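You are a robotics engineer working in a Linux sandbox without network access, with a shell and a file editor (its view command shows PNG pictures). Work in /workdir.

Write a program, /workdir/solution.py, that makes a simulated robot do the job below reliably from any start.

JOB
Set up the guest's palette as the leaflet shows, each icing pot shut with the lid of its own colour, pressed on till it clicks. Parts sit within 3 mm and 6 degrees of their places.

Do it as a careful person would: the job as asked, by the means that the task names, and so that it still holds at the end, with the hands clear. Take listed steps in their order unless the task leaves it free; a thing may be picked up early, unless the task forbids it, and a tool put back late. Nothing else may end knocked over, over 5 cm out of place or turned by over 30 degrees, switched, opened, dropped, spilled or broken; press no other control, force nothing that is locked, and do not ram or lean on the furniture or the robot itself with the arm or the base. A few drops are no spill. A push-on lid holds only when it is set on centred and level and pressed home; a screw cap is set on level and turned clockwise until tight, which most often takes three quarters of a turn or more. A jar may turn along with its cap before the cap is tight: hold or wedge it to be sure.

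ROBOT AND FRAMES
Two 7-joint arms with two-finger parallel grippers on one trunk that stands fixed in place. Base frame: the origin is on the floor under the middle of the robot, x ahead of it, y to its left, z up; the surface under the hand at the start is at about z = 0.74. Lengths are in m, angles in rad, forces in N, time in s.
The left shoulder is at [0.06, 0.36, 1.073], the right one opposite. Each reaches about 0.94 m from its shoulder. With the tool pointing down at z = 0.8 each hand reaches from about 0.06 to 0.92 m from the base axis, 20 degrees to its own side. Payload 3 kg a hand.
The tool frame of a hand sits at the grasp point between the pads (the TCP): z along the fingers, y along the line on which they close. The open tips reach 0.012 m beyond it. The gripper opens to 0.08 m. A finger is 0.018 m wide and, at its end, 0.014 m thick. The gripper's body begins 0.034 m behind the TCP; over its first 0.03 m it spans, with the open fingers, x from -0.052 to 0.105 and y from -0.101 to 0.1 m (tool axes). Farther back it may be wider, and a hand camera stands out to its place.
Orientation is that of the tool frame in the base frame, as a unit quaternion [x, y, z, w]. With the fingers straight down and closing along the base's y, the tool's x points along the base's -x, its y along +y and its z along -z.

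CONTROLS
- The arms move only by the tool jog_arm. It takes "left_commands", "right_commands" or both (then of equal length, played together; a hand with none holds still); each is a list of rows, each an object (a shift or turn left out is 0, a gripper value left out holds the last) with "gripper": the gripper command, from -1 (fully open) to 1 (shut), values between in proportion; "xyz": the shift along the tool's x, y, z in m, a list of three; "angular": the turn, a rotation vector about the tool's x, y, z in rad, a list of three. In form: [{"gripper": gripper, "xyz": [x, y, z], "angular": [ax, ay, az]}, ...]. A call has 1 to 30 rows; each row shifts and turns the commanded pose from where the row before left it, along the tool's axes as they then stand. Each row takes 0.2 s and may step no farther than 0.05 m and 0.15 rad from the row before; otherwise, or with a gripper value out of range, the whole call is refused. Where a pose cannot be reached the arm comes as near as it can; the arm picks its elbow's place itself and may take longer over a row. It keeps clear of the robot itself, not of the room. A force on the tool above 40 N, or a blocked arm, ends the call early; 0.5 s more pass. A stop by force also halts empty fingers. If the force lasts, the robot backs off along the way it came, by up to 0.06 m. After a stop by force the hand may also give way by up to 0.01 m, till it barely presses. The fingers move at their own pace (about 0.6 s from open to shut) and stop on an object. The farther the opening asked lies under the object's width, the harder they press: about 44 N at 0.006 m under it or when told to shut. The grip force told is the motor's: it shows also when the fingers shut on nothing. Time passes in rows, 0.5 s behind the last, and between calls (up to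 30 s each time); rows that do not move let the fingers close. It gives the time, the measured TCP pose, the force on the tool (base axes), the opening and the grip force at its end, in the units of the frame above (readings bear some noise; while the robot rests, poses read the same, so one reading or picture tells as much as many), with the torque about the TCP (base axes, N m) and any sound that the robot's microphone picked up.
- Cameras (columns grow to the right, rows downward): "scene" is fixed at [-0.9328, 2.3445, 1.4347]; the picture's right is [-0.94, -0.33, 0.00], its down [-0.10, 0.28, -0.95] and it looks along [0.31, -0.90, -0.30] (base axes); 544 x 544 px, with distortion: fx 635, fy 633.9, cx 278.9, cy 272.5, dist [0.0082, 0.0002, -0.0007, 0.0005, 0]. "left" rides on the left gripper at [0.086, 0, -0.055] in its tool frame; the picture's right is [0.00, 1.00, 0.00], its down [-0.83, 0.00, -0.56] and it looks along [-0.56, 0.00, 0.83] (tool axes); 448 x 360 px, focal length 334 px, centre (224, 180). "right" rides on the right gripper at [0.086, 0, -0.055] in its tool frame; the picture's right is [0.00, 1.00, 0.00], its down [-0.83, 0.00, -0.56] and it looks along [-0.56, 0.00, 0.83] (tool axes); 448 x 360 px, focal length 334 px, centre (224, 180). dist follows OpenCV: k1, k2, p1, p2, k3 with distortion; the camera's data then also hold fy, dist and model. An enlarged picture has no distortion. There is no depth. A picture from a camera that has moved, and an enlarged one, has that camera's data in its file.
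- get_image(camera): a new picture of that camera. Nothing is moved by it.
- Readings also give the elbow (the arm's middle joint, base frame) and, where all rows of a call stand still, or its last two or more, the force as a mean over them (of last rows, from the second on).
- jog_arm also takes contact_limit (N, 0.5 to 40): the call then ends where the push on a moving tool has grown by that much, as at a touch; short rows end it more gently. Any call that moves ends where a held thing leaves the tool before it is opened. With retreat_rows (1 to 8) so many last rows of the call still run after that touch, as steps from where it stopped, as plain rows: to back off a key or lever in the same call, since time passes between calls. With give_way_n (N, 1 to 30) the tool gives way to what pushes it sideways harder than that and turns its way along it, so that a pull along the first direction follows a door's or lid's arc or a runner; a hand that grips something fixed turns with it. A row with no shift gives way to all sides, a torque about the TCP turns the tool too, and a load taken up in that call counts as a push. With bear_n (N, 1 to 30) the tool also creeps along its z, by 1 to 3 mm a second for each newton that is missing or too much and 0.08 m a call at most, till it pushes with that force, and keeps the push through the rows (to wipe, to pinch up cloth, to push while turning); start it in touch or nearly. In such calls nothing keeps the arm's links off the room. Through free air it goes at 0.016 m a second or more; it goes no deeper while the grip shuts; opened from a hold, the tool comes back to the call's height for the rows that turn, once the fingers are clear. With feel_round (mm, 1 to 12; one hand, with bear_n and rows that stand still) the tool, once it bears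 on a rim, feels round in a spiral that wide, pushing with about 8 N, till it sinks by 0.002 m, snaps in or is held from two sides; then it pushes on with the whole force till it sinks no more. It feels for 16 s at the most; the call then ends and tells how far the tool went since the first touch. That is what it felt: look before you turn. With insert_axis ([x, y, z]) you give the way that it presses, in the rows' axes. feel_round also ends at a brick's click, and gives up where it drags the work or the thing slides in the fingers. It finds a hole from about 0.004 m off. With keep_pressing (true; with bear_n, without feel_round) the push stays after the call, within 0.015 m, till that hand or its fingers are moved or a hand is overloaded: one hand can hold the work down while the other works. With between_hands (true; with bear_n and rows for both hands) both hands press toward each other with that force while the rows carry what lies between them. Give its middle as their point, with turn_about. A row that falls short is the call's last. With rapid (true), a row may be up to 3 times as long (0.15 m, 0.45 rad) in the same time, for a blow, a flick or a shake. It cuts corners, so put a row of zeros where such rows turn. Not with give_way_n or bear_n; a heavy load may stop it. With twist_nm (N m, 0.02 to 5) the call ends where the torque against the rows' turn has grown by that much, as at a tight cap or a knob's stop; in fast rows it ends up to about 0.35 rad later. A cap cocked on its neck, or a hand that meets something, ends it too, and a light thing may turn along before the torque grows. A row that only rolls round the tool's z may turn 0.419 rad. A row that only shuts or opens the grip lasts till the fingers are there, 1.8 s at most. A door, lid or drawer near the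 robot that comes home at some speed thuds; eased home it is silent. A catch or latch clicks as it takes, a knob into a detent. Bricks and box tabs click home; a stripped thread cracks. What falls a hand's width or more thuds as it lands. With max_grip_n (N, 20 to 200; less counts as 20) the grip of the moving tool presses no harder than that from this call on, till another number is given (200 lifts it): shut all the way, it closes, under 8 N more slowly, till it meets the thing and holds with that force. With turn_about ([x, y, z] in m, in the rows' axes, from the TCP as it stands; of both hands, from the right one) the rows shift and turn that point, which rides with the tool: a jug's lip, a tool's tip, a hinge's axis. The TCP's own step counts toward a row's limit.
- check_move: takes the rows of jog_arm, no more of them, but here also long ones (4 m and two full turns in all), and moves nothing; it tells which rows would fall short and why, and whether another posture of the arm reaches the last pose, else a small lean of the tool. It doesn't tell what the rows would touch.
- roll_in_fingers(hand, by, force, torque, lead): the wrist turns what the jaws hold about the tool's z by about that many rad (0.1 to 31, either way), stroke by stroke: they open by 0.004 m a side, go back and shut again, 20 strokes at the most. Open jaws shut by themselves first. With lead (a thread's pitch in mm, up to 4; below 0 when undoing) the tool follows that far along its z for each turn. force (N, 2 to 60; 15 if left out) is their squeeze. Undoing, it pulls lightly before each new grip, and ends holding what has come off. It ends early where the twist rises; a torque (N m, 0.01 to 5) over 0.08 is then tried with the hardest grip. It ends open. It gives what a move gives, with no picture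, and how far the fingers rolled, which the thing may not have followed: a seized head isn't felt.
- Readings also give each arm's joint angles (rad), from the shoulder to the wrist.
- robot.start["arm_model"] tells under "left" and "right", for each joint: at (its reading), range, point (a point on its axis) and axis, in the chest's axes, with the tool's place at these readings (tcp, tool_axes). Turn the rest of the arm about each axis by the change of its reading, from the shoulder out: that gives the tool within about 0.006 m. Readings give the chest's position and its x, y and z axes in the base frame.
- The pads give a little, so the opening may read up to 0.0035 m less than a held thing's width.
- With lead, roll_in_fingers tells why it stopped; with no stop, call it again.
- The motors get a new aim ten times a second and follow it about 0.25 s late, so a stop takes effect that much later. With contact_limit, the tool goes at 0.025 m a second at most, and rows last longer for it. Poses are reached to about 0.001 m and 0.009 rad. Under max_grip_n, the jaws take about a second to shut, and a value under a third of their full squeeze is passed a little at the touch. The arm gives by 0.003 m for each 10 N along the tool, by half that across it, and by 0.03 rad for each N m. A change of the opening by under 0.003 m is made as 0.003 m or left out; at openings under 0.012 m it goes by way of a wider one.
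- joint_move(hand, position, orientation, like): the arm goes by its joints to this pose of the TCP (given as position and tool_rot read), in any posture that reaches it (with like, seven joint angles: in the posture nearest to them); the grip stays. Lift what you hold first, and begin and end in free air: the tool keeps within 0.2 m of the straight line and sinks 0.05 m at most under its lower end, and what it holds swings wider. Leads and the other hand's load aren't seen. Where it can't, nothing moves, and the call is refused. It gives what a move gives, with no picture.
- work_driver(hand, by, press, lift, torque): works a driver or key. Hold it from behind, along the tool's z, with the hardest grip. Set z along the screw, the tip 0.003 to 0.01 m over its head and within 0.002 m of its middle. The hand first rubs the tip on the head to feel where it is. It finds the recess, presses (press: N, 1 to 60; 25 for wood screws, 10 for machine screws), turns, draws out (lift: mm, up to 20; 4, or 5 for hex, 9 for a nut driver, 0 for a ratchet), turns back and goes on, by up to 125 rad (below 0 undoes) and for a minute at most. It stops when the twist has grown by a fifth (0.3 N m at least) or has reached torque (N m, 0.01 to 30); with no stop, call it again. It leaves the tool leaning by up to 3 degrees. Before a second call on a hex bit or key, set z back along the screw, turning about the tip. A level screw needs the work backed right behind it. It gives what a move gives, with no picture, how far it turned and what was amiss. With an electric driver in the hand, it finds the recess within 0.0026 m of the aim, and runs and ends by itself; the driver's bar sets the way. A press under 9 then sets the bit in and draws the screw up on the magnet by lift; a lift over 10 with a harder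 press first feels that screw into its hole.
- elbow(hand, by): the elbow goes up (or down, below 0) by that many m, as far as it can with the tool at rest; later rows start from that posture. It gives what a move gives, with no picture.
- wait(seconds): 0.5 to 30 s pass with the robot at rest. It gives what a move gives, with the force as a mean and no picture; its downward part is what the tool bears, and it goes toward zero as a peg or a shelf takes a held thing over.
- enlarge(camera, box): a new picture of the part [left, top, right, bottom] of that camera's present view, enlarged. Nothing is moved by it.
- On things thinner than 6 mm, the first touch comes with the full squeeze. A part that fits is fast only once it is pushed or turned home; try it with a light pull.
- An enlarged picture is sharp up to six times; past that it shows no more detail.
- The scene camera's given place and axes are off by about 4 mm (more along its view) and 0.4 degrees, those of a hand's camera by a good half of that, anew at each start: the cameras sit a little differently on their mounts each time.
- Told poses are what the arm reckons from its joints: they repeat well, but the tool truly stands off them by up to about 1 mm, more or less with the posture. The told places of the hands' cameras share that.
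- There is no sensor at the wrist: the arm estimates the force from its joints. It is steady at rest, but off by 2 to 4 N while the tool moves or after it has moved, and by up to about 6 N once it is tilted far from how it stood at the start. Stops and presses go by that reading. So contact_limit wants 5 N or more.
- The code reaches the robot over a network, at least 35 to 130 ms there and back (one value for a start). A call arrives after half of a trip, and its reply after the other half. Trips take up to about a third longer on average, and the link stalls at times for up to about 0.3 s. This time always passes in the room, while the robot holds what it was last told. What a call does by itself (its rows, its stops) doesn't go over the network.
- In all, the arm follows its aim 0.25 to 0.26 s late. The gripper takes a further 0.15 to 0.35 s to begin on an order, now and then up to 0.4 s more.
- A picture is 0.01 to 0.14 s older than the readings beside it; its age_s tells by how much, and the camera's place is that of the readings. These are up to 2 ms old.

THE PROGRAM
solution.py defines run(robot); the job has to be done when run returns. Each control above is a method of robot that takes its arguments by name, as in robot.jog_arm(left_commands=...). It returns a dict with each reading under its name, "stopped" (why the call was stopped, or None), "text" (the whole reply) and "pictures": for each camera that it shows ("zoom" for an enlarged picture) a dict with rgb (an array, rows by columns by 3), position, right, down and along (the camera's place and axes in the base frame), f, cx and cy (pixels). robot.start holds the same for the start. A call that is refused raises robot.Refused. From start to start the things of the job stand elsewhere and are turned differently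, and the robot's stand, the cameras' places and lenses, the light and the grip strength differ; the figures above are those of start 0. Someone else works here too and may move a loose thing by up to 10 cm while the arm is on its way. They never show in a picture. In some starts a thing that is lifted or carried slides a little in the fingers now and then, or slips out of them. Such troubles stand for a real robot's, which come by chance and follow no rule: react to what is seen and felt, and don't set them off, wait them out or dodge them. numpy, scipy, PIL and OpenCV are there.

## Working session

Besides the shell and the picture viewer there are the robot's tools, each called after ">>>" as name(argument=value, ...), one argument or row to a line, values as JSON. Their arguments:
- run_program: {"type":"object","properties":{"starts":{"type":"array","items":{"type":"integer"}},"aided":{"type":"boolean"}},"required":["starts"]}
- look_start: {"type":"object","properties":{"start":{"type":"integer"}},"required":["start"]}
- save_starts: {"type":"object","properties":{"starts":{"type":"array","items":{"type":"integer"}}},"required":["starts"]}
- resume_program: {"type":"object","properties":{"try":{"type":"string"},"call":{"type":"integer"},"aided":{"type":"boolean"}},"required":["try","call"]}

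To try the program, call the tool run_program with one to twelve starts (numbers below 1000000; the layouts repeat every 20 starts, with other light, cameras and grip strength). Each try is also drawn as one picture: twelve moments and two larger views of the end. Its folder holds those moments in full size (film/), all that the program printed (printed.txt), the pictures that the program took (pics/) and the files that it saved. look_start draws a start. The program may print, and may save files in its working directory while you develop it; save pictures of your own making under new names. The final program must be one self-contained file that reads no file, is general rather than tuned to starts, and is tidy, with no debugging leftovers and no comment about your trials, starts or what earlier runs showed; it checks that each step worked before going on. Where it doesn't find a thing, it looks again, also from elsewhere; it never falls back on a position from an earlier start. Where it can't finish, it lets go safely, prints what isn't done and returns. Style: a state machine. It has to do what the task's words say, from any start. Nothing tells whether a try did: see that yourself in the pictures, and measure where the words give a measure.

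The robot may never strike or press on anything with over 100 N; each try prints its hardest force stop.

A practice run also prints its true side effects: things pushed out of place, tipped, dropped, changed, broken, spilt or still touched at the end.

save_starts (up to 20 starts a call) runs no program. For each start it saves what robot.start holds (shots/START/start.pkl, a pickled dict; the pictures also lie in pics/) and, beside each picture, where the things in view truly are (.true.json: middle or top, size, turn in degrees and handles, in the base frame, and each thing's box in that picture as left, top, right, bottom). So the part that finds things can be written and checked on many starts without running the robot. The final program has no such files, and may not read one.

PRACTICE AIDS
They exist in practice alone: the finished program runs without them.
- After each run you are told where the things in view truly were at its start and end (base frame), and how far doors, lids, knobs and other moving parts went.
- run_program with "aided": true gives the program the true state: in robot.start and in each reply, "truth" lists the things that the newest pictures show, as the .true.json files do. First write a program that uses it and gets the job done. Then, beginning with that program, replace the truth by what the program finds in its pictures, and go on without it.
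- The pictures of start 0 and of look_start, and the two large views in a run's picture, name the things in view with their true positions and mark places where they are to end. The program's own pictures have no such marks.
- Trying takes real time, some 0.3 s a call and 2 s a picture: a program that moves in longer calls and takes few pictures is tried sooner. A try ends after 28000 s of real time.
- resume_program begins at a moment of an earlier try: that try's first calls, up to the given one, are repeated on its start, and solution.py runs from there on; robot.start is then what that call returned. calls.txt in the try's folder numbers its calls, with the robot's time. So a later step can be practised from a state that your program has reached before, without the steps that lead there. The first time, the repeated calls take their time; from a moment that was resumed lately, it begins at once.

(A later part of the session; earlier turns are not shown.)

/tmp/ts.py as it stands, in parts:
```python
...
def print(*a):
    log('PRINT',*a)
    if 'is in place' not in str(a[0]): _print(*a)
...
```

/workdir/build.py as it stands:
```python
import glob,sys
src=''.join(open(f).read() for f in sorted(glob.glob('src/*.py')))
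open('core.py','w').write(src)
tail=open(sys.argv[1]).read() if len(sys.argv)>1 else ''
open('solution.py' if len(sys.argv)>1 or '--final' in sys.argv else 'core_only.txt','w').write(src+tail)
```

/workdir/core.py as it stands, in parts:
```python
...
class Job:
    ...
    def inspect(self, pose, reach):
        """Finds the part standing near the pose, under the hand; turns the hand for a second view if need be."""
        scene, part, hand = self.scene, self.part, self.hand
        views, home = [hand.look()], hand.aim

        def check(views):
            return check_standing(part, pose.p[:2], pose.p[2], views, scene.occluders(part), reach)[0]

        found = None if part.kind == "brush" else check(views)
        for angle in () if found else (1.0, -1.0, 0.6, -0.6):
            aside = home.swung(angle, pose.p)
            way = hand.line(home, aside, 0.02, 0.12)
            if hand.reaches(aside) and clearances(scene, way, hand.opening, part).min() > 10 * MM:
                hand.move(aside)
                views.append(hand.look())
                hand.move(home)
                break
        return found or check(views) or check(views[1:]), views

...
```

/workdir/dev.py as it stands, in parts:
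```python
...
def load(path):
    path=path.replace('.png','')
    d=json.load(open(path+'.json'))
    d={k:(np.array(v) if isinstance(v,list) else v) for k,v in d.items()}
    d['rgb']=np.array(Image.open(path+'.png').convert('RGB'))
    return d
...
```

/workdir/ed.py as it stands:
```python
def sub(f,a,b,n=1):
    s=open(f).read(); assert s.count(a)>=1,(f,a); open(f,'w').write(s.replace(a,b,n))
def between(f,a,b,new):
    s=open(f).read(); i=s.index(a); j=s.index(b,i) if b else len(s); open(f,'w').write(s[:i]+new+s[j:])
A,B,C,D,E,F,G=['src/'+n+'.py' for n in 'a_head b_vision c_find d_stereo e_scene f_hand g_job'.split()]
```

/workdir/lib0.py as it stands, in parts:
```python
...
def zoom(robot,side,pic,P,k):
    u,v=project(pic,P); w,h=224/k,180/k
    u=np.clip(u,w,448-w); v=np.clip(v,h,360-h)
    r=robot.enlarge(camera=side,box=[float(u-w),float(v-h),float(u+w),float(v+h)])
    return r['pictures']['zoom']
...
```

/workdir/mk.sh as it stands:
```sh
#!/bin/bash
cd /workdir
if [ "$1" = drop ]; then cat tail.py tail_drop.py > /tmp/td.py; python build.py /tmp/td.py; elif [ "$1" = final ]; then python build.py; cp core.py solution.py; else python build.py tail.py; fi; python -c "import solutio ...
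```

View /workdir/v/end.png

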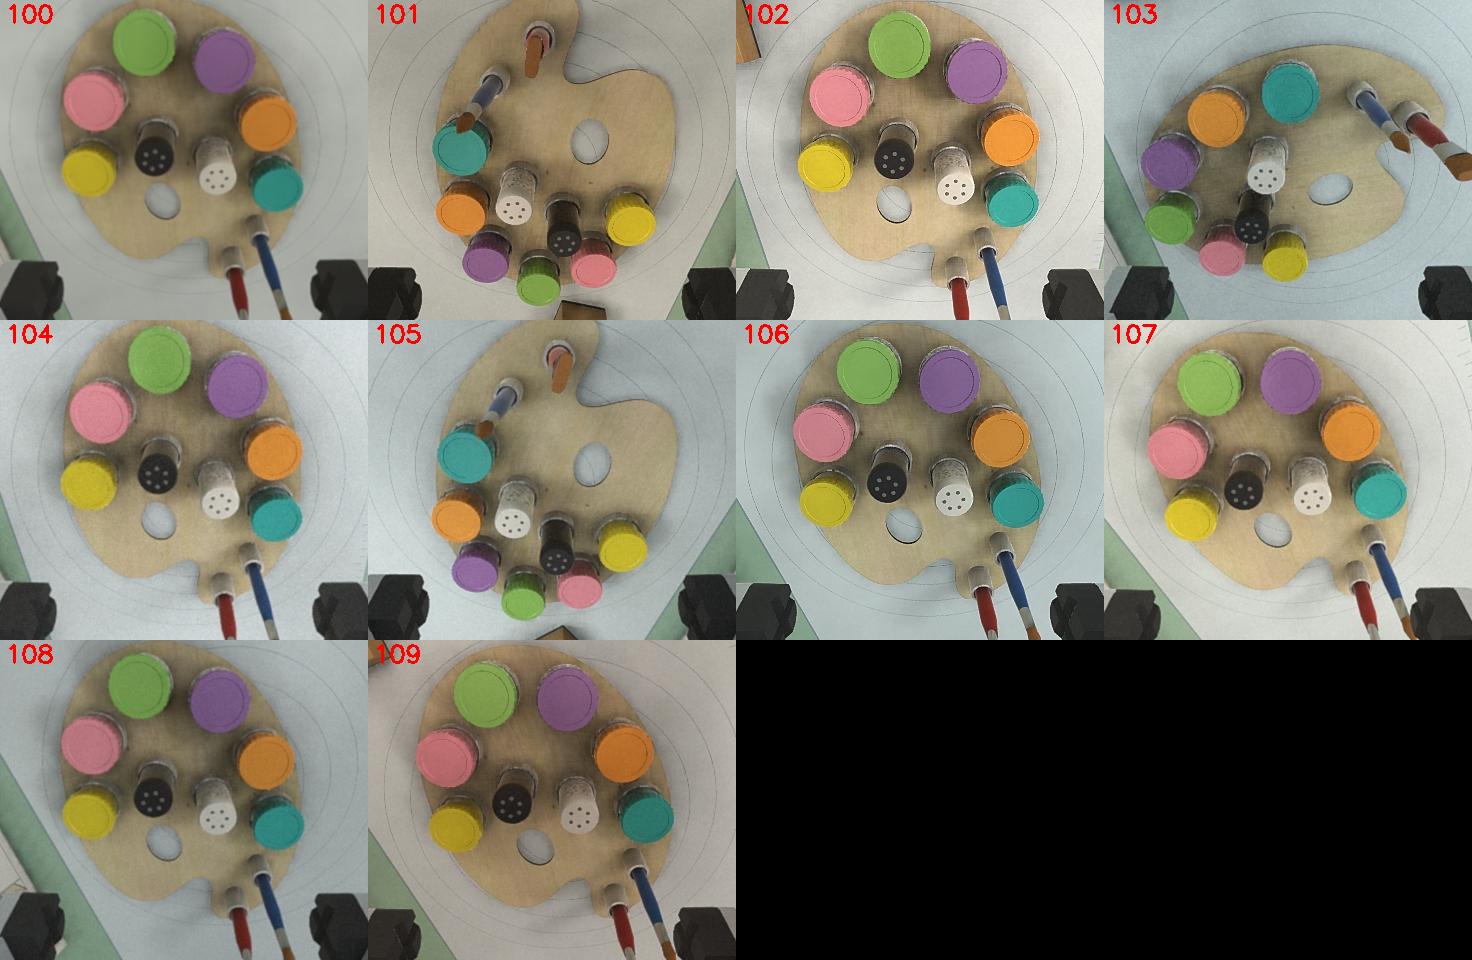

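```bash
cd /workdir && ls runs/00[1-4]*/pics/*zoom.png | head -30; python - <<'EOF'
import glob,cv2,numpy as np
fs=sorted(glob.glob('runs/00[1-4]*/pics/*zoom.png'))
for f in fs[:12]: print(f,cv2.imread(f).shape)
ims=[cv2.resize(cv2.imread(f),(500,400)) for f in fs[:6]]
while len(ims)%3: ims.append(np.zeros_like(ims[0]))
cv2.imwrite('v/leaf.png',np.vstack([np.hstack(ims[i:i+3]) for i in range(0,len(ims),3)]))
EOF
```

```text
runs/002_start0/pics/004_zoom.png
runs/002_start0/pics/005_zoom.png
runs/002_start0/pics/006_zoom.png
runs/002_start0/pics/012_zoom.png
runs/002_start0/pics/013_zoom.png
runs/003_start0/pics/003_zoom.png
runs/003_start0/pics/004_zoom.png
runs/003_start0/pics/005_zoom.png
runs/003_start0/pics/009_zoom.png
runs/003_start0/pics/010_zoom.png
runs/003_start0/pics/011_zoom.png
runs/003_start0/pics/014_zoom.png
runs/003_start0/pics/015_zoom.png
runs/003_start0/pics/018_zoom.png
runs/003_start0/pics/023_zoom.png
runs/003_start0/pics/024_zoom.png
runs/003_start0/pics/025_zoom.png
runs/003_start0/pics/028_zoom.png
runs/003_start0/pics/037_zoom.png
runs/002_start0/pics/004_zoom.png (360, 448, 3)
runs/002_start0/pics/005_zoom.png (360, 448, 3)
runs/002_start0/pics/006_zoom.png (360, 448, 3)
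runs/002_start0/pics/012_zoom.png (360, 448, 3)
runs/002_start0/pics/013_zoom.png (544, 544, 3)
runs/003_start0/pics/003_zoom.png (360, 448, 3)
runs/003_start0/pics/004_zoom.png (360, 448, 3)
runs/003_start0/pics/005_zoom.png (360, 448, 3)
runs/003_start0/pics/009_zoom.png (360, 448, 3)
runs/003_start0/pics/010_zoom.png (360, 448, 3)
runs/003_start0/pics/011_zoom.png (360, 448, 3)
runs/003_start0/pics/014_zoom.png (360, 448, 3)
```

View /workdir/v/leaf.png

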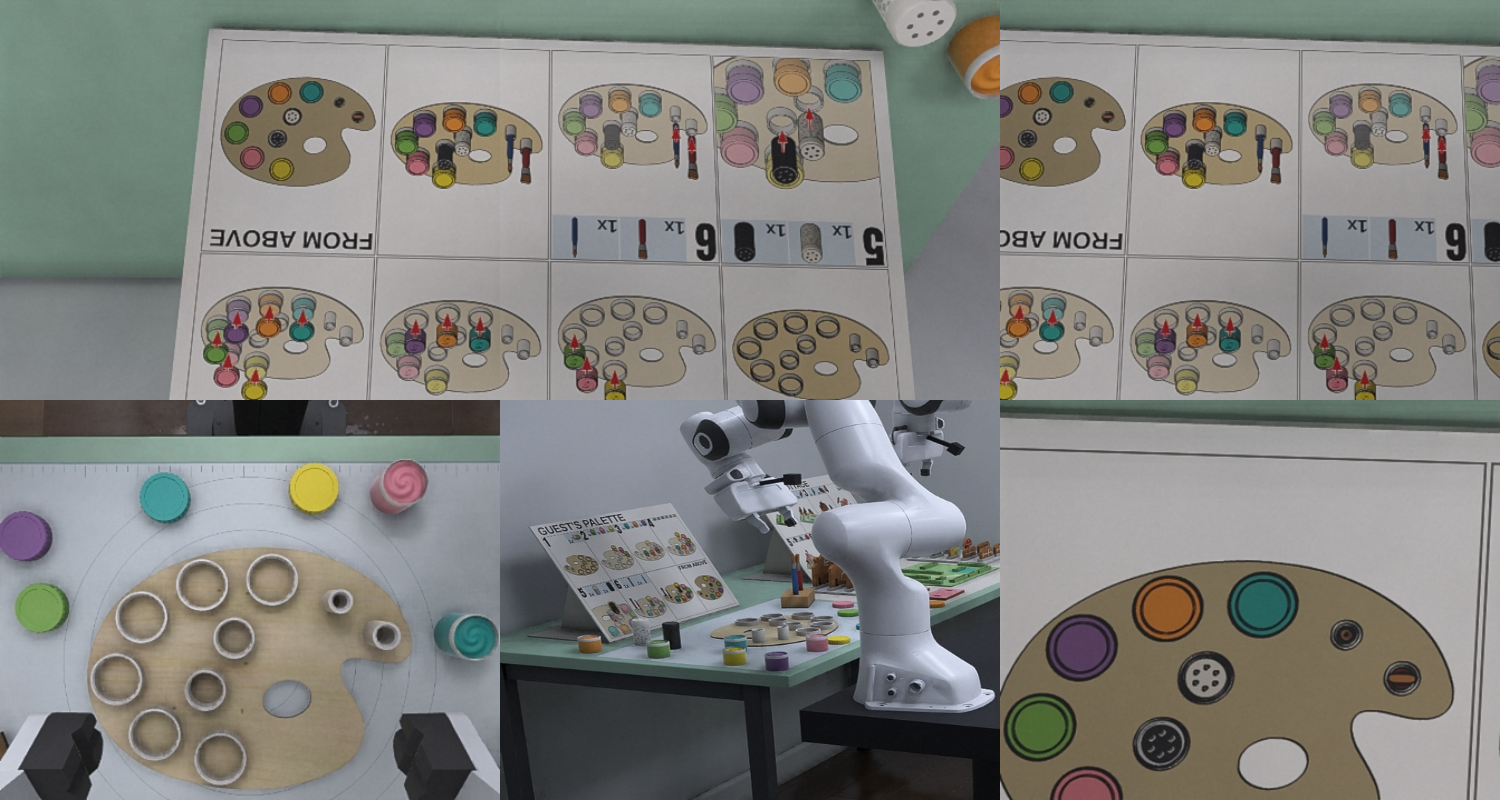

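```bash
cd /workdir && python - <<'EOF'
from ed import *
sub(G,"return found or check(views) or check(views[1:]), views","return found or check(views) or check(views[-1:]), views")
EOF
ls shots | head -3; ls shots/0 shots/0/pics 2>/dev/null | head -20; python - <<'EOF'
import json,glob
f=glob.glob('/workdir/shots/0/**/*.true.json',recursive=True)[0]
d=json.load(open(f)); print(json.dumps(d)[:1500])
EOF
```

```text
0
1
10
shots/0:
pics
start.pkl

shots/0/pics:
000_left.json
000_left.png
000_left.true.json
000_right.json
000_right.png
000_right.true.json
000_scene.json
000_scene.png
000_scene.true.json
{"time_s": 0.0, "things": [{"name": "welled palette", "centre": [0.52, -0.045, 0.757], "size": [0.303, 0.226, 0.034], "yaw": -90.0, "tilt": 0, "foot_top_z": [0.74, 0.774], "box": [113, 226, 169, 246]}, {"name": "icing pot", "centre": [0.436, 0.236, 0.757], "size": [0.04, 0.04, 0.034], "yaw": -123.0, "tilt": 0, "foot_top_z": [0.74, 0.774], "box": [118, 245, 129, 256]}, {"name": "icing pot", "centre": [0.355, 0.088, 0.757], "size": [0.04, 0.04, 0.034], "yaw": 142.0, "tilt": 0, "foot_top_z": [0.74, 0.774], "box": [154, 239, 165, 249]}, {"name": "icing pot", "centre": [0.595, 0.231, 0.757], "size": [0.04, 0.04, 0.034], "yaw": 158.0, "tilt": 0, "foot_top_z": [0.74, 0.774], "box": [84, 242, 96, 253]}, {"name": "icing pot", "centre": [0.345, 0.249, 0.757], "size": [0.04, 0.04, 0.034], "yaw": -151.0, "tilt": 0, "foot_top_z": [0.74, 0.774], "box": [136, 249, 148, 259]}, {"name": "icing pot", "centre": [0.738, 0.235, 0.757], "size": [0.04, 0.04, 0.034], "yaw": -167.0, "tilt": 0, "foot_top_z": [0.74, 0.774], "box": [54, 239, 65, 249]}, {"name": "icing pot", "centre": [0.489, 0.148, 0.757], "size": [0.04, 0.04, 0.034], "yaw": -167.0, "tilt": 0, "foot_top_z": [0.74, 0.774], "box": [119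, 239, 129, 248]}, {"name": "sprinkle shaker", "centre": [0.613, 0.162, 0.77], "size": [0.031, 0.031, 0.06], "yaw": -140.0, "tilt": 0, "foot_top_z": [0.74, 0.8], "box": [91, 232, 100, 248]}, {"name": "sprinkle shaker", "centre": [0.684, 0.153, 0.77], "size": [0.031, 0.031, 0.06], "yaw": 131.0, "tilt": 0, "fo
```

```bash
cd /workdir && cat tail_drop.py; cat tv.py | head -80
```

```text
_rng=None; _DROPPED=set(); _arm=[False]
P_DROP={'pot':.2,'lid':.25,'shaker':.5,'brush':.5}
_travel=Job.travel
def _travel2(self,pose,opening=None):
    global _rng
    if _rng is None: _rng=np.random.default_rng(int(abs(np.sum(self.robot.start['pictures']['left']['rgb'],dtype=np.int64))))
    p=self.hand.load
    if p and p not in _DROPPED:
        _DROPPED.add(p); _arm[0]=_rng.random()<P_DROP[p.kind]
    try: return _travel(self,pose,opening)
    finally: _arm[0]=False
Job.travel=_travel2
_jog=Hand.jog
def _jog2(self,rows,**kw):
    if _arm[0]:
        _arm[0]=False; k=int(_rng.integers(max(len(rows)-2,1))); rows=[dict(r) for r in rows[:k+3]]
        rows[k]['gripper']=1-2*(self.opening+.005)/.08
        _jog(self,rows+[{}]*3); self.slipped=True; self.aim=self.pose; log('FORCED DROP',self.load,k,mm(self.pose.p)); return False
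    return _jog(self,rows,**kw)
Hand.jog=_jog2
_p2=print
def print(*a):
    if 'slipped' in str(a[0]): log('PRINT',*a)
    else: _p2(*a)
import subprocess; subprocess.run(['python','build.py'])
from dev import *
import core as C
from core import *
np.set_printoptions(precision=2,suppress=True,linewidth=170)
NOM=Pose([0.086,0,-0.055],Rotation.from_matrix(np.array([[0,1,0],[-0.8264,0,-0.5632],[-0.5632,0,0.8264]]).T).as_matrix())
class H:
    def __init__(s,side,start=None):
        s.side=side; s.opening=.08; s.told_mount=NOM
        if start is not None:
            t=Pose(start[side+'_position'],Rotation.from_quat(start[side+'_tool_rot']).as_matrix())
            s.told_mount=t.inverse()@camera_pose(start['pictures'][side])
        s.mount=s.told_mount
import pickle,os
def hands(s):
    st=pickle.load(open(f'shots/{s%20}/start.pkl','rb'))
    return {k:H(k,st) for k in ('left','right')}
def survey(s):
    h=hands(s); return h,[View(load(f),h['left' if 'left' in f else 'right']) for f in sorted(glob.glob(f'sv/{s}/*.png'))[3:]]
def draw(view,items,k=2,window=1.5e-3,columns=()):
    im=dots(view.rgb,[],k=k)
    for thing,pose in items:
        for l in outlines(thing,pose,[view],columns):
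            px,f=l.find(window); dots(None,px[f],(0,255,0),k,im); dots(None,l.at[f],(255,0,0),k,im); dots(None,l.at[~f],(0,0,255),k,im)
    return im
class Replay:
    def __init__(s,run):
        s.dir=glob.glob(f'runs/{run}*')[0]; s.V=pickle.load(open(s.dir+'/views.pkl','rb')); s.F=dict(zip(s.V,sorted((f for f in glob.glob(s.dir+'/pics/*.png') if not f.split('/')[-1].startswith('000_') and 'zoom' not in f),key=lambda f:int(f.split('/')[-1].split('_')[0]))))
    def get(s,n):
        d=s.V[n]; h=H(d['side']); h.told_mount=Pose(*d['told']); h.mount=Pose(*d['mount']); h.opening=d['opening']; h.pose=Pose(*d['pose'])
        f=s.F[n]; v=View(load(f),h); v.n=n; v.truth=d['truth']
        sc=Scene()
        if d['pal']: sc.set_palette(Pose(*d['pal']))
        sc.block=d['block']
        if os.path.exists(s.dir+'/clutter.npy'): sc.clutter=cKDTree(np.load(s.dir+'/clutter.npy'))
        for k,(p,holder,seated) in d['parts'].items():
            q=sc.parts[k]; q.pose=p and Pose(*p); q.holder=h if holder else None; q.seated=seated
        sc.palette.filled={q.colour for q in sc.parts.values() if q.seated}
        return v,sc,d['part'] and sc.parts[d['part']]
def gray(m,k=2,scale=150): return cv2.resize(np.dstack([np.clip(m*scale,0,255).astype(np.uint8)]*3),None,fx=k,fy=k)
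def drops(run):
    R=Replay(run); D=pickle.load(open(R.dir+'/drops.pkl','rb'))
    return R,[d for d in D if d['true']]
def crop(im,v,p,half=70,k=1):
    u,w=(v.project(np.array([p]))[0]*k).astype(int); im=np.pad(im,((half*k,)*2,(half*k,)*2,(0,0)),mode='constant')
    u=np.clip(u,0,im.shape[1]-2*half*k); w=np.clip(w,0,im.shape[0]-2*half*k)
    return im[w:w+2*half*k,u:u+2*half*k]
```

```bash
cd /workdir && ./mk.sh && echo built
```

```text
built
```

>>> run_program(
  starts=[110,111,112,113,114,115,116,117,118,119,120,121],
  aided=true,
)

```text
start 110: the program ran to its end; ended at 790 s after 563 calls; force stops 0; side effects: none; picture: runs/025_start110/film.png
truly, at the start (base frame, m): welled palette middle [0.47, 0.005, 0.757], turned -90.0 degrees; icing pot middle [0.494, 0.221, 0.757], turned 109.0 degrees; icing pot middle [0.297, 0.092, 0.757], turned 151.0 degrees; icing pot middle [0.334, 0.202, 0.757], turned -80.0 degrees; icing pot middle [0.423, 0.286, 0.757], turned 7.0 degrees; icing pot middle [0.735, 0.259, 0.757], turned 136.0 degrees; icing pot middle [0.399, 0.205, 0.757], turned -171.0 degrees; sprinkle shaker middle [0.578, 0.2, 0.77], turned 122.0 degrees; sprinkle shaker middle [0.673, 0.287, 0.77], turned -179.0 degrees; round brush middle [0.559, -0.204, 0.813], turned -92.0 degrees; flat brush middle [0.557, -0.256, 0.806], turned -92.0 degrees; pot lid middle [0.306, -0.002, 0.745], turned 59.0 degrees; pot lid middle [0.332, -0.218, 0.745], turned 160.0 degrees; pot lid middle [0.596, -0.331, 0.745], turned -137.0 degrees; pot lid middle [0.317, -0.299, 0.745], turned 136.0 degrees; pot lid middle [0.299, -0.113, 0.745], turned 46.0 degrees
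truly, at the end (base frame, m): welled palette middle [0.471, 0.006, 0.757], turned -90.0 degrees; icing pot middle [0.552, -0.021, 0.76], turned 108.0 degrees; icing pot middle [0.53, -0.08, 0.76], turned 149.0 degrees; icing pot middle [0.48, -0.114, 0.76], turned -79.0 degrees; icing pot middle [0.423, -0.091, 0.76], turned 0.0 degrees; sprinkle shaker middle [0.489, -0.034, 0.773], turned 122.0 degrees; sprinkle shaker middle [0.441, -0.008, 0.773], turned -150.0 degrees; flat brush middle [0.439, 0.123, 0.806], turned -90.0 degrees; pot lid middle [0.552, -0.021, 0.775], turned 66.0 degrees; pot lid middle [0.53, -0.08, 0.775], turned 159.0 degrees; pot lid middle [0.48, -0.114, 0.775], turned -32.0 degrees; pot lid middle [0.423, -0.091, 0.775], turned 98.0 degrees; pot lid middle [0.394, -0.036, 0.775], turned 46.0 degrees; pot lid middle [0.389, 0.027, 0.775], turned -4.0 degrees; roof biscuit middle [0.325, -0.461, 0.744], turned -88.0 degrees; roof biscuit middle [0.412, -0.459, 0.744], turned -92.0 degrees
The palette is set up.

start 111: the program ran to its end; ended at 799 s after 599 calls; force stops 0; side effects: none; picture: runs/025_start111/film.png
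truly, at the start (base frame, m): welled palette middle [0.47, -0.095, 0.757], turned -90.0 degrees; icing pot middle [0.317, -0.008, 0.757], turned -85.0 degrees; icing pot middle [0.303, -0.071, 0.757], turned 131.0 degrees; icing pot middle [0.356, 0.111, 0.757], turned -160.0 degrees; icing pot middle [0.582, 0.168, 0.757], turned -127.0 degrees; icing pot middle [0.628, 0.047, 0.757], turned 86.0 degrees; icing pot middle [0.288, 0.082, 0.757], turned -113.0 degrees; sprinkle shaker middle [0.662, -0.122, 0.77], turned -42.0 degrees; sprinkle shaker middle [0.724, 0.095, 0.77], turned -142.0 degrees; round brush middle [0.64, -0.313, 0.813], turned -111.0 degrees; flat brush middle [0.621, -0.362, 0.806], turned -111.0 degrees; pot lid middle [0.503, -0.388, 0.745], turned -118.0 degrees; pot lid middle [0.382, -0.423, 0.745], turned 132.0 degrees; pot lid middle [0.454, -0.309, 0.745], turned -155.0 degrees; pot lid middle [0.354, -0.294, 0.745], turned 21.0 degrees; pot lid middle [0.303, -0.175, 0.745], turned 0.0 degrees
truly, at the end (base frame, m): welled palette middle [0.471, -0.095, 0.757], turned -90.0 degrees; icing pot middle [0.552, -0.121, 0.76], turned -84.0 degrees; icing pot middle [0.531, -0.181, 0.76], turned 131.0 degrees; icing pot middle [0.48, -0.215, 0.76], turned -164.0 degrees; icing pot middle [0.424, -0.193, 0.76], turned -142.0 degrees; icing pot middle [0.395, -0.139, 0.76], turned 87.0 degrees; icing pot middle [0.389, -0.075, 0.76], turned -113.0 degrees; sprinkle shaker middle [0.489, -0.135, 0.773], turned -64.0 degrees; sprinkle shaker middle [0.442, -0.109, 0.773], turned -127.0 degrees; round brush middle [0.408, -0.018, 0.812], turned -102.0 degrees; flat brush middle [0.438, 0.021, 0.806], turned -88.0 degrees; pot lid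 middle [0.552, -0.121, 0.775], turned -156.0 degrees; pot lid middle [0.531, -0.181, 0.775], turned -118.0 degrees; pot lid middle [0.48, -0.215, 0.775], turned 135.0 degrees; pot lid middle [0.424, -0.193, 0.775], turned 138.0 degrees; pot lid middle [0.395, -0.139, 0.775], turned 51.0 degrees
The blue brush is no longer seen in its place.
The palette is set up.

start 112: the program ran to its end; ended at 753 s after 572 calls; force stops 0; side effects: none; picture: runs/025_start112/film.png
truly, at the start (base frame, m): welled palette middle [0.488, 0.008, 0.757], turned -87.0 degrees; icing pot middle [0.316, 0.224, 0.757], turned 5.0 degrees; icing pot middle [0.303, 0.023, 0.757], turned 114.0 degrees; icing pot middle [0.576, 0.212, 0.757], turned 72.0 degrees; icing pot middle [0.315, 0.12, 0.757], turned -72.0 degrees; icing pot middle [0.503, 0.237, 0.757], turned 32.0 degrees; icing pot middle [0.427, 0.271, 0.757], turned 148.0 degrees; sprinkle shaker middle [0.357, 0.299, 0.77], turned 75.0 degrees; sprinkle shaker middle [0.576, 0.28, 0.77], turned -10.0 degrees; round brush middle [0.567, -0.211, 0.813], turned -104.0 degrees; flat brush middle [0.554, -0.262, 0.806], turned -104.0 degrees; pot lid middle [0.354, -0.274, 0.745], turned 83.0 degrees; pot lid middle [0.353, -0.341, 0.745], turned -87.0 degrees; pot lid middle [0.428, -0.211, 0.745], turned 94.0 degrees; pot lid middle [0.313, -0.134, 0.745], turned 7.0 degrees; pot lid middle [0.439, -0.348, 0.745], turned -98.0 degrees
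truly, at the end (base frame, m): welled palette middle [0.491, 0.008, 0.757], turned -88.0 degrees; icing pot middle [0.572, -0.015, 0.76], turned 0.0 degrees; icing pot middle [0.553, -0.076, 0.76], turned 108.0 degrees; icing pot middle [0.504, -0.112, 0.76], turned 66.0 degrees; icing pot middle [0.447, -0.092, 0.76], turned -70.0 degrees; icing pot middle [0.415, -0.038, 0.76], turned 34.0 degrees; sprinkle shaker middle [0.51, -0.031, 0.773], turned 70.0 degrees; sprinkle shaker middle [0.462, -0.007, 0.773], turned 0.0 degrees; round brush middle [0.425, 0.083, 0.812], turned -100.0 degrees; flat brush middle [0.453, 0.123, 0.806], turned -87.0 degrees; pot lid middle [0.572, -0.015, 0.775], turned 86.0 degrees; pot lid middle [0.553, -0.076, 0.775], turned -92.0 degrees; pot lid middle [0.504, -0.112, 0.775], turned 74.0 degrees; pot lid middle [0.447, -0.092, 0.775], turned 55.0 degrees; pot lid middle [0.415, -0.038, 0.775], turned -110.0 degrees; pot lid middle [0.408, 0.024, 0.775], turned -161.0 degrees
The palette is set up.

start 113: the program ran to its end; ended at 827 s after 603 calls; force stops 0; side effects: none; picture: runs/025_start113/film.png
truly, at the start (base frame, m): welled palette middle [0.47, -0.095, 0.757], turned -90.0 degrees; icing pot middle [0.375, 0.132, 0.757], turned -82.0 degrees; icing pot middle [0.685, 0.179, 0.757], turned 42.0 degrees; icing pot middle [0.538, 0.102, 0.757], turned -84.0 degrees; icing pot middle [0.298, 0.094, 0.757], turned -62.0 degrees; icing pot middle [0.657, -0.084, 0.757], turned 89.0 degrees; icing pot middle [0.272, -0.115, 0.757], turned 143.0 degrees; sprinkle shaker middle [0.658, 0.062, 0.77], turned 109.0 degrees; sprinkle shaker middle [0.477, 0.135, 0.77], turned -128.0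 degrees; round brush middle [0.616, -0.298, 0.813], turned -101.0 degrees; flat brush middle [0.607, -0.35, 0.806], turned -101.0 degrees; pot lid middle [0.31, -0.298, 0.745], turned -56.0 degrees; pot lid middle [0.31, -0.21, 0.745], turned -115.0 degrees; pot lid middle [0.3, -0.382, 0.745], turned -111.0 degrees; pot lid middle [0.504, -0.378, 0.745], turned 114.0 degrees; pot lid middle [0.386, -0.291, 0.745], turned 13.0 degrees
truly, at the end (base frame, m): welled palette middle [0.47, -0.095, 0.757], turned -90.0 degrees; icing pot middle [0.55, -0.122, 0.76], turned -82.0 degrees; icing pot middle [0.528, -0.181, 0.76], turned 6.0 degrees; icing pot middle [0.478, -0.216, 0.76], turned -77.0 degrees; icing pot middle [0.422, -0.194, 0.76], turned -92.0 degrees; sprinkle shaker middle [0.487, -0.134, 0.773], turned 91.0 degrees; sprinkle shaker middle [0.44, -0.109, 0.773], turned -173.0 degrees; round brush middle [0.407, -0.018, 0.812], turned -94.0 degrees; flat brush middle [0.437, 0.021, 0.806], turned -89.0 degrees; pot lid middle [0.55, -0.122, 0.775], turned -56.0 degrees; pot lid middle [0.528, -0.181, 0.775], turned -107.0 degrees; pot lid middle [0.478, -0.216, 0.775], turned -111.0 degrees; pot lid middle [0.422, -0.194, 0.775], turned 92.0 degrees; pot lid middle [0.393, -0.138, 0.775], turned 44.0 degrees; pot lid middle [0.388, -0.076, 0.775], turned 74.0 degrees; roof biscuit middle [0.325, -0.561, 0.744], turned -88.0 degrees
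The orange pot has slipped out of the fingers.
The palette is set up.

start 114: the program ran to its end; ended at 732 s after 562 calls; force stops 0; side effects: none; picture: runs/025_start114/film.png
truly, at the start (base frame, m): welled palette middle [0.52, 0.005, 0.757], turned -90.0 degrees; icing pot middle [0.453, 0.276, 0.757], turned -127.0 degrees; icing pot middle [0.347, 0.159, 0.757], turned 174.0 degrees; icing pot middle [0.433, 0.208, 0.757], turned -179.0 degrees; icing pot middle [0.373, 0.27, 0.757], turned 1.0 degrees; icing pot middle [0.652, 0.286, 0.757], turned 171.0 degrees; icing pot middle [0.594, 0.196, 0.757], turned -81.0 degrees; sprinkle shaker middle [0.592, 0.27, 0.77], turned 166.0 degrees; sprinkle shaker middle [0.517, 0.269, 0.77], turned -96.0 degrees; round brush middle [0.611, -0.195, 0.813], turned -88.0 degrees; flat brush middle [0.612, -0.247, 0.806], turned -88.0 degrees; pot lid middle [0.371, -0.19, 0.745], turned -99.0 degrees; pot lid middle [0.427, -0.326, 0.745], turned 20.0 degrees; pot lid middle [0.356, -0.074, 0.745], turned -116.0 degrees; pot lid middle [0.719, -0.275, 0.745], turned -88.0 degrees; pot lid middle [0.341, 0.048, 0.745], turned -113.0 degrees
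truly, at the end (base frame, m): welled palette middle [0.522, 0.004, 0.757], turned -90.0 degrees; icing pot middle [0.603, -0.022, 0.76], turned -127.0 degrees; icing pot middle [0.581, -0.081, 0.76], turned 175.0 degrees; icing pot middle [0.531, -0.117, 0.76], turned -179.0 degrees; icing pot middle [0.474, -0.094, 0.76], turned -6.0 degrees; icing pot middle [0.44, 0.024, 0.76], turned -81.0 degrees; sprinkle shaker middle [0.54, -0.036, 0.773], turned 166.0 degrees; sprinkle shaker middle [0.492, -0.009, 0.773], turned -88.0 degrees; round brush middle [0.459, 0.081, 0.812], turned -87.0 degrees; flat brush middle [0.489, 0.121, 0.806], turned -89.0 degrees; pot lid middle [0.603, -0.022, 0.775], turned -98.0 degrees; pot lid middle [0.581, -0.081, 0.775], turned 41.0 degrees; pot lid middle [0.531, -0.117, 0.775], turned -146.0 degrees; pot lid middle [0.474, -0.094, 0.775], turned -118.0 degrees; pot lid middle [0.444, -0.039, 0.775], turned -76.0 degrees; pot lid middle [0.44, 0.024, 0.775], turned -87.0 degrees
The palette is set up.

start 115: the program ran to its end; ended at 811 s after 587 calls; force stops 0; side effects: none; picture: runs/025_start115/film.png
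truly, at the start (base frame, m): welled palette middle [0.52, 0.005, 0.757], turned -90.0 degrees; icing pot middle [0.379, 0.199, 0.757], turned -70.0 degrees; icing pot middle [0.349, 0.089, 0.757], turned -97.0 degrees; icing pot middle [0.677, 0.121, 0.757], turned 147.0 degrees; icing pot middle [0.399, 0.285, 0.757], turned -104.0 degrees; icing pot middle [0.495, 0.244, 0.757], turned 157.0 degrees; icing pot middle [0.582, 0.275, 0.757], turned 79.0 degrees; sprinkle shaker middle [0.58, 0.215, 0.77], turned -9.0 degrees; sprinkle shaker middle [0.662, 0.204, 0.77], turned -166.0 degrees; round brush middle [0.637, -0.192, 0.813], turned -83.0 degrees; flat brush middle [0.643, -0.243, 0.806], turned -83.0 degrees; pot lid middle [0.414, -0.3, 0.745], turned 108.0 degrees; pot lid middle [0.509, -0.281, 0.745], turned -149.0 degrees; pot lid middle [0.73, -0.218, 0.745], turned -112.0 degrees; pot lid middle [0.365, -0.01, 0.745], turned 100.0 degrees; pot lid middle [0.4, -0.204, 0.745], turned 46.0 degrees
truly, at the end (base frame, m): welled palette middle [0.521, 0.004, 0.757], turned -89.0 degrees; icing pot middle [0.602, -0.022, 0.76], turned -69.0 degrees; icing pot middle [0.581, -0.081, 0.76], turned -103.0 degrees; icing pot middle [0.531, -0.116, 0.76], turned 124.0 degrees; icing pot middle [0.474, -0.095, 0.76], turned -103.0 degrees; icing pot middle [0.439, 0.024, 0.76], turned 77.0 degrees; sprinkle shaker middle [0.539, -0.036, 0.773], turned -9.0 degrees; sprinkle shaker middle [0.492, -0.01, 0.773], turned -151.0 degrees; round brush middle [0.458, 0.081, 0.812], turned -82.0 degrees; flat brush middle [0.487, 0.12, 0.806], turned 91.0 degrees; pot lid middle [0.602, -0.022, 0.775], turned 110.0 degrees; pot lid middle [0.581, -0.081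, 0.775], turned -156.0 degrees; pot lid middle [0.531, -0.116, 0.775], turned -142.0 degrees; pot lid middle [0.474, -0.095, 0.775], turned 70.0 degrees; pot lid middle [0.445, -0.04, 0.775], turned 54.0 degrees; pot lid middle [0.439, 0.024, 0.775], turned 178.0 degrees
The palette is set up.

start 116: the program ran to its end; ended at 1011 s after 725 calls; force stops 0; side effects: none; picture: runs/025_start116/film.png
truly, at the start (base frame, m): welled palette middle [0.641, -0.007, 0.757], turned -91.0 degrees; icing pot middle [0.597, 0.287, 0.757], turned -155.0 degrees; icing pot middle [0.487, 0.23, 0.757], turned 29.0 degrees; icing pot middle [0.665, 0.218, 0.757], turned 27.0 degrees; icing pot middle [0.431, 0.071, 0.757], turned -142.0 degrees; icing pot middle [0.789, 0.216, 0.757], turned -53.0 degrees; icing pot middle [0.892, 0.205, 0.757], turned -133.0 degrees; sprinkle shaker middle [0.459, 0.169, 0.77], turned -77.0 degrees; sprinkle shaker middle [0.575, 0.202, 0.77], turned 65.0 degrees; round brush middle [0.71, -0.216, 0.813], turned -91.0 degrees; flat brush middle [0.708, -0.268, 0.806], turned -91.0 degrees; pot lid middle [0.466, -0.254, 0.745], turned -41.0 degrees; pot lid middle [0.586, -0.222, 0.745], turned -95.0 degrees; pot lid middle [0.708, -0.342, 0.745], turned -26.0 degrees; pot lid middle [0.627, -0.344, 0.745], turned 75.0 degrees; pot lid middle [0.445, -0.112, 0.745], turned -154.0 degrees
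truly, at the end (base frame, m): welled palette middle [0.643, -0.007, 0.757], turned -90.0 degrees; icing pot middle [0.724, -0.033, 0.76], turned -153.0 degrees; icing pot middle [0.565, -0.051, 0.76], turned -48.0 degrees; icing pot middle [0.561, 0.013, 0.76], turned -139.0 degrees; sprinkle shaker middle [0.661, -0.047, 0.773], turned -115.0 degrees; sprinkle shaker middle [0.613, -0.021, 0.773], turned 79.0 degrees; round brush middle [0.58, 0.071, 0.812], turned -91.0 degrees; flat brush middle [0.609, 0.11, 0.806], turned -90.0 degrees; pot lid middle [0.724, -0.033, 0.775], turned -41.0 degrees; pot lid middle [0.595, -0.105, 0.775], turned 128.0 degrees; pot lid middle [0.565, -0.051, 0.775], turned -105.0 degrees; pot lid middle [0.561, 0.013, 0.775], turned -153.0 degrees; roof biscuit middle [0.475, -0.461, 0.744], turned -88.0 degrees
The orange pot is no longer where it was.
The white shaker has slipped out of the fingers.
The black shaker has slipped out of the fingers.
The palette is set up.

start 117: the program ran to its end; ended at 788 s after 595 calls; force stops 0; side effects: none; picture: runs/025_start117/film.png
truly, at the start (base frame, m): welled palette middle [0.52, 0.055, 0.757], turned -90.0 degrees; icing pot middle [0.354, 0.164, 0.757], turned -139.0 degrees; icing pot middle [0.672, 0.082, 0.757], turned 7.0 degrees; icing pot middle [0.513, 0.257, 0.757], turned 77.0 degrees; icing pot middle [0.436, 0.269, 0.757], turned 94.0 degrees; icing pot middle [0.345, 0.076, 0.757], turned -23.0 degrees; icing pot middle [0.447, 0.342, 0.757], turned 94.0 degrees; sprinkle shaker middle [0.623, 0.318, 0.77], turned -63.0 degrees; sprinkle shaker middle [0.717, 0.319, 0.77], turned -89.0 degrees; round brush middle [0.63, -0.138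, 0.813], turned -90.0 degrees; flat brush middle [0.63, -0.19, 0.806], turned -90.0 degrees; pot lid middle [0.539, -0.165, 0.745], turned 21.0 degrees; pot lid middle [0.36, 0.006, 0.745], turned -93.0 degrees; pot lid middle [0.671, -0.296, 0.745], turned -66.0 degrees; pot lid middle [0.575, -0.277, 0.745], turned -130.0 degrees; pot lid middle [0.382, -0.158, 0.745], turned 56.0 degrees
truly, at the end (base frame, m): welled palette middle [0.523, 0.054, 0.757], turned -90.0 degrees; icing pot middle [0.604, 0.028, 0.76], turned -139.0 degrees; icing pot middle [0.581, -0.031, 0.76], turned 3.0 degrees; icing pot middle [0.532, -0.066, 0.76], turned 69.0 degrees; icing pot middle [0.475, -0.044, 0.76], turned 95.0 degrees; icing pot middle [0.44, 0.074, 0.76], turned 94.0 degrees; sprinkle shaker middle [0.541, 0.014, 0.773], turned -63.0 degrees; sprinkle shaker middle [0.493, 0.04, 0.773], turned -81.0 degrees; round brush middle [0.46, 0.132, 0.812], turned -90.0 degrees; flat brush middle [0.49, 0.171, 0.806], turned -90.0 degrees; pot lid middle [0.604, 0.028, 0.775], turned 21.0 degrees; pot lid middle [0.581, -0.031, 0.775], turned -76.0 degrees; pot lid middle [0.532, -0.066, 0.775], turned -74.0 degrees; pot lid middle [0.475, -0.044, 0.775], turned -77.0 degrees; pot lid middle [0.446, 0.011, 0.775], turned 63.0 degrees; pot lid middle [0.44, 0.074, 0.775], turned -171.0 degrees
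The palette is set up.

start 118: the program ran to its end; ended at 735 s after 562 calls; force stops 0; side effects: none; picture: runs/025_start118/film.png
truly, at the start (base frame, m): welled palette middle [0.47, -0.094, 0.757], turned -90.0 degrees; icing pot middle [0.273, 0.144, 0.757], turned -118.0 degrees; icing pot middle [0.412, 0.106, 0.757], turned 78.0 degrees; icing pot middle [0.444, 0.19, 0.757], turned -65.0 degrees; icing pot middle [0.313, -0.009, 0.757], turned -89.0 degrees; icing pot middle [0.628, -0.113, 0.757], turned 153.0 degrees; icing pot middle [0.575, 0.112, 0.757], turned 153.0 degrees; sprinkle shaker middle [0.577, 0.218, 0.77], turned 118.0 degrees; sprinkle shaker middle [0.652, 0.157, 0.77], turned -172.0 degrees; round brush middle [0.575, -0.322, 0.813], turned -109.0 degrees; flat brush middle [0.558, -0.372, 0.806], turned -109.0 degrees; pot lid middle [0.446, -0.32, 0.745], turned 97.0 degrees; pot lid middle [0.306, -0.093, 0.745], turned 177.0 degrees; pot lid middle [0.415, -0.42, 0.745], turned 9.0 degrees; pot lid middle [0.359, -0.305, 0.745], turned 68.0 degrees; pot lid middle [0.299, -0.205, 0.745], turned -106.0 degrees
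truly, at the end (base frame, m): welled palette middle [0.472, -0.096, 0.757], turned -91.0 degrees; icing pot middle [0.553, -0.123, 0.76], turned -126.0 degrees; icing pot middle [0.53, -0.182, 0.76], turned 77.0 degrees; icing pot middle [0.48, -0.216, 0.76], turned -66.0 degrees; icing pot middle [0.423, -0.193, 0.76], turned -110.0 degrees; sprinkle shaker middle [0.49, -0.135, 0.773], turned 117.0 degrees; sprinkle shaker middle [0.443, -0.109, 0.773], turned -157.0 degrees; round brush middle [0.411, -0.017, 0.812], turned -102.0 degrees; flat brush middle [0.441, 0.021, 0.806], turned -90.0 degrees; pot lid middle [0.553, -0.123, 0.775], turned 81.0 degrees; pot lid middle [0.53, -0.182, 0.775], turned 96.0 degrees; pot lid middle [0.48, -0.216, 0.775], turned 169.0 degrees; pot lid middle [0.423, -0.193, 0.775], turned -5.0 degrees; pot lid middle [0.395, -0.138, 0.775], turned 97.0 degrees; pot lid middle [0.39, -0.074, 0.775], turned -145.0 degrees; roof biscuit middle [0.325, -0.561, 0.744], turned -88.0 degrees
The palette is set up.

start 119: the program ran to its end; ended at 784 s after 600 calls; force stops 0; side effects: none; picture: runs/025_start119/film.png
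truly, at the start (base frame, m): welled palette middle [0.62, 0.055, 0.757], turned -90.0 degrees; icing pot middle [0.603, 0.332, 0.757], turned 110.0 degrees; icing pot middle [0.446, 0.067, 0.757], turned 26.0 degrees; icing pot middle [0.769, 0.284, 0.757], turned 144.0 degrees; icing pot middle [0.439, 0.368, 0.757], turned -167.0 degrees; icing pot middle [0.788, 0.1, 0.757], turned -122.0 degrees; icing pot middle [0.453, 0.173, 0.757], turned 49.0 degrees; sprinkle shaker middle [0.465, 0.251, 0.77], turned -60.0 degrees; sprinkle shaker middle [0.687, 0.285, 0.77], turned -152.0 degrees; round brush middle [0.723, -0.2, 0.813], turned -84.0 degrees; flat brush middle [0.729, -0.252, 0.806], turned -84.0 degrees; pot lid middle [0.452, -0.296, 0.745], turned -3.0 degrees; pot lid middle [0.848, -0.229, 0.745], turned 116.0 degrees; pot lid middle [0.484, -0.155, 0.745], turned 124.0 degrees; pot lid middle [0.547, -0.257, 0.745], turned 113.0 degrees; pot lid middle [0.568, -0.172, 0.745], turned 40.0 degrees
truly, at the end (base frame, m): welled palette middle [0.621, 0.056, 0.757], turned -90.0 degrees; icing pot middle [0.702, 0.03, 0.76], turned 111.0 degrees; icing pot middle [0.68, -0.029, 0.76], turned 41.0 degrees; icing pot middle [0.631, -0.064, 0.76], turned 144.0 degrees; icing pot middle [0.574, -0.041, 0.76], turned -174.0 degrees; icing pot middle [0.539, 0.077, 0.76], turned 50.0 degrees; sprinkle shaker middle [0.639, 0.017, 0.773], turned -60.0 degrees; sprinkle shaker middle [0.591, 0.042, 0.773], turned -145.0 degrees; round brush middle [0.558, 0.134, 0.812], turned -83.0 degrees; flat brush middle [0.588, 0.173, 0.806], turned 91.0 degrees; pot lid middle [0.702, 0.03, 0.775], turned -3.0 degrees; pot lid middle [0.68, -0.029, 0.775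], turned 116.0 degrees; pot lid middle [0.631, -0.064, 0.775], turned 117.0 degrees; pot lid middle [0.574, -0.041, 0.775], turned 84.0 degrees; pot lid middle [0.544, 0.013, 0.775], turned 39.0 degrees; pot lid middle [0.539, 0.077, 0.775], turned 171.0 degrees
The palette is set up.

start 120: the program ran to its end; ended at 762 s after 570 calls; force stops 0; side effects: none; picture: runs/025_start120/film.png
truly, at the start (base frame, m): welled palette middle [0.52, -0.045, 0.757], turned -90.0 degrees; icing pot middle [0.436, 0.236, 0.757], turned -123.0 degrees; icing pot middle [0.355, 0.088, 0.757], turned 142.0 degrees; icing pot middle [0.595, 0.231, 0.757], turned 158.0 degrees; icing pot middle [0.345, 0.249, 0.757], turned -151.0 degrees; icing pot middle [0.738, 0.235, 0.757], turned -167.0 degrees; icing pot middle [0.489, 0.148, 0.757], turned -167.0 degrees; sprinkle shaker middle [0.613, 0.162, 0.77], turned -140.0 degrees; sprinkle shaker middle [0.684, 0.153, 0.77], turned 131.0 degrees; round brush middle [0.615, -0.291, 0.813], turned -69.0 degrees; flat brush middle [0.634, -0.339, 0.806], turned -69.0 degrees; pot lid middle [0.353, 0.015, 0.745], turned 175.0 degrees; pot lid middle [0.52, -0.319, 0.745], turned -86.0 degrees; pot lid middle [0.463, -0.237, 0.745], turned 91.0 degrees; pot lid middle [0.397, -0.253, 0.745], turned -8.0 degrees; brush block middle [0.624, -0.315, 0.756], turned -69.0 degrees
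truly, at the end (base frame, m): welled palette middle [0.52, -0.045, 0.757], turned -90.0 degrees; icing pot middle [0.601, -0.071, 0.76], turned -123.0 degrees; icing pot middle [0.579, -0.131, 0.76], turned 128.0 degrees; icing pot middle [0.528, -0.166, 0.76], turned 151.0 degrees; icing pot middle [0.472, -0.143, 0.76], turned 172.0 degrees; icing pot middle [0.438, -0.025, 0.76], turned -167.0 degrees; sprinkle shaker middle [0.538, -0.085, 0.773], turned -140.0 degrees; sprinkle shaker middle [0.491, -0.059, 0.773], turned 147.0 degrees; round brush middle [0.457, 0.032, 0.812], turned -61.0 degrees; flat brush middle [0.486, 0.072, 0.806], turned 90.0 degrees; pot lid middle [0.601, -0.071, 0.775], turned 130.0 degrees; pot lid middle [0.579, -0.131, 0.775], turned -86.0 degrees; pot lid middle [0.528, -0.166, 0.775], turned 68.0 degrees; pot lid middle [0.472, -0.143, 0.775], turned -44.0 degrees; pot lid middle [0.443, -0.088, 0.775], turned 10.0 degrees; pot lid middle [0.438, -0.025, 0.775], turned -60.0 degrees
The palette is set up.

start 121: the program ran to its end; ended at 763 s after 578 calls; force stops 0; side effects: none; picture: runs/025_start121/film.png
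truly, at the start (base frame, m): welled palette middle [0.52, 0.055, 0.757], turned -90.0 degrees; icing pot middle [0.413, 0.268, 0.757], turned 172.0 degrees; icing pot middle [0.729, 0.317, 0.757], turned -165.0 degrees; icing pot middle [0.61, 0.279, 0.757], turned 105.0 degrees; icing pot middle [0.336, 0.334, 0.757], turned 22.0 degrees; icing pot middle [0.525, 0.263, 0.757], turned 96.0 degrees; icing pot middle [0.351, 0.248, 0.757], turned 171.0 degrees; sprinkle shaker middle [0.629, 0.347, 0.77], turned -71.0 degrees; sprinkle shaker middle [0.475, 0.346, 0.77], turned -72.0 degrees; round brush middle [0.593, -0.144, 0.813], turned -95.0 degrees; flat brush middle [0.589, -0.196, 0.806], turned -95.0 degrees; pot lid middle [0.354, 0.014, 0.745], turned 49.0 degrees; pot lid middle [0.425, -0.145, 0.745], turned 80.0 degrees; pot lid middle [0.504, -0.255, 0.745], turned 64.0 degrees; pot lid middle [0.426, -0.292, 0.745], turned 62.0 degrees; pot lid middle [0.594, -0.292, 0.745], turned -43.0 degrees
truly, at the end (base frame, m): welled palette middle [0.522, 0.054, 0.757], turned -90.0 degrees; icing pot middle [0.602, 0.028, 0.76], turned 150.0 degrees; icing pot middle [0.581, -0.031, 0.76], turned -148.0 degrees; icing pot middle [0.532, -0.067, 0.76], turned 106.0 degrees; icing pot middle [0.475, -0.044, 0.76], turned -9.0 degrees; icing pot middle [0.439, 0.074, 0.76], turned 170.0 degrees; sprinkle shaker middle [0.54, 0.014, 0.773], turned -70.0 degrees; sprinkle shaker middle [0.492, 0.039, 0.773], turned -71.0 degrees; round brush middle [0.459, 0.131, 0.812], turned -101.0 degrees; flat brush middle [0.488, 0.17, 0.806], turned -90.0 degrees; pot lid middle [0.602, 0.028, 0.775], turned 112.0 degrees; pot lid middle [0.581, -0.031, 0.775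], turned 50.0 degrees; pot lid middle [0.532, -0.067, 0.775], turned 58.0 degrees; pot lid middle [0.475, -0.044, 0.775], turned 118.0 degrees; pot lid middle [0.445, 0.011, 0.775], turned 85.0 degrees; pot lid middle [0.439, 0.074, 0.775], turned 77.0 degrees
The palette is set up.
```

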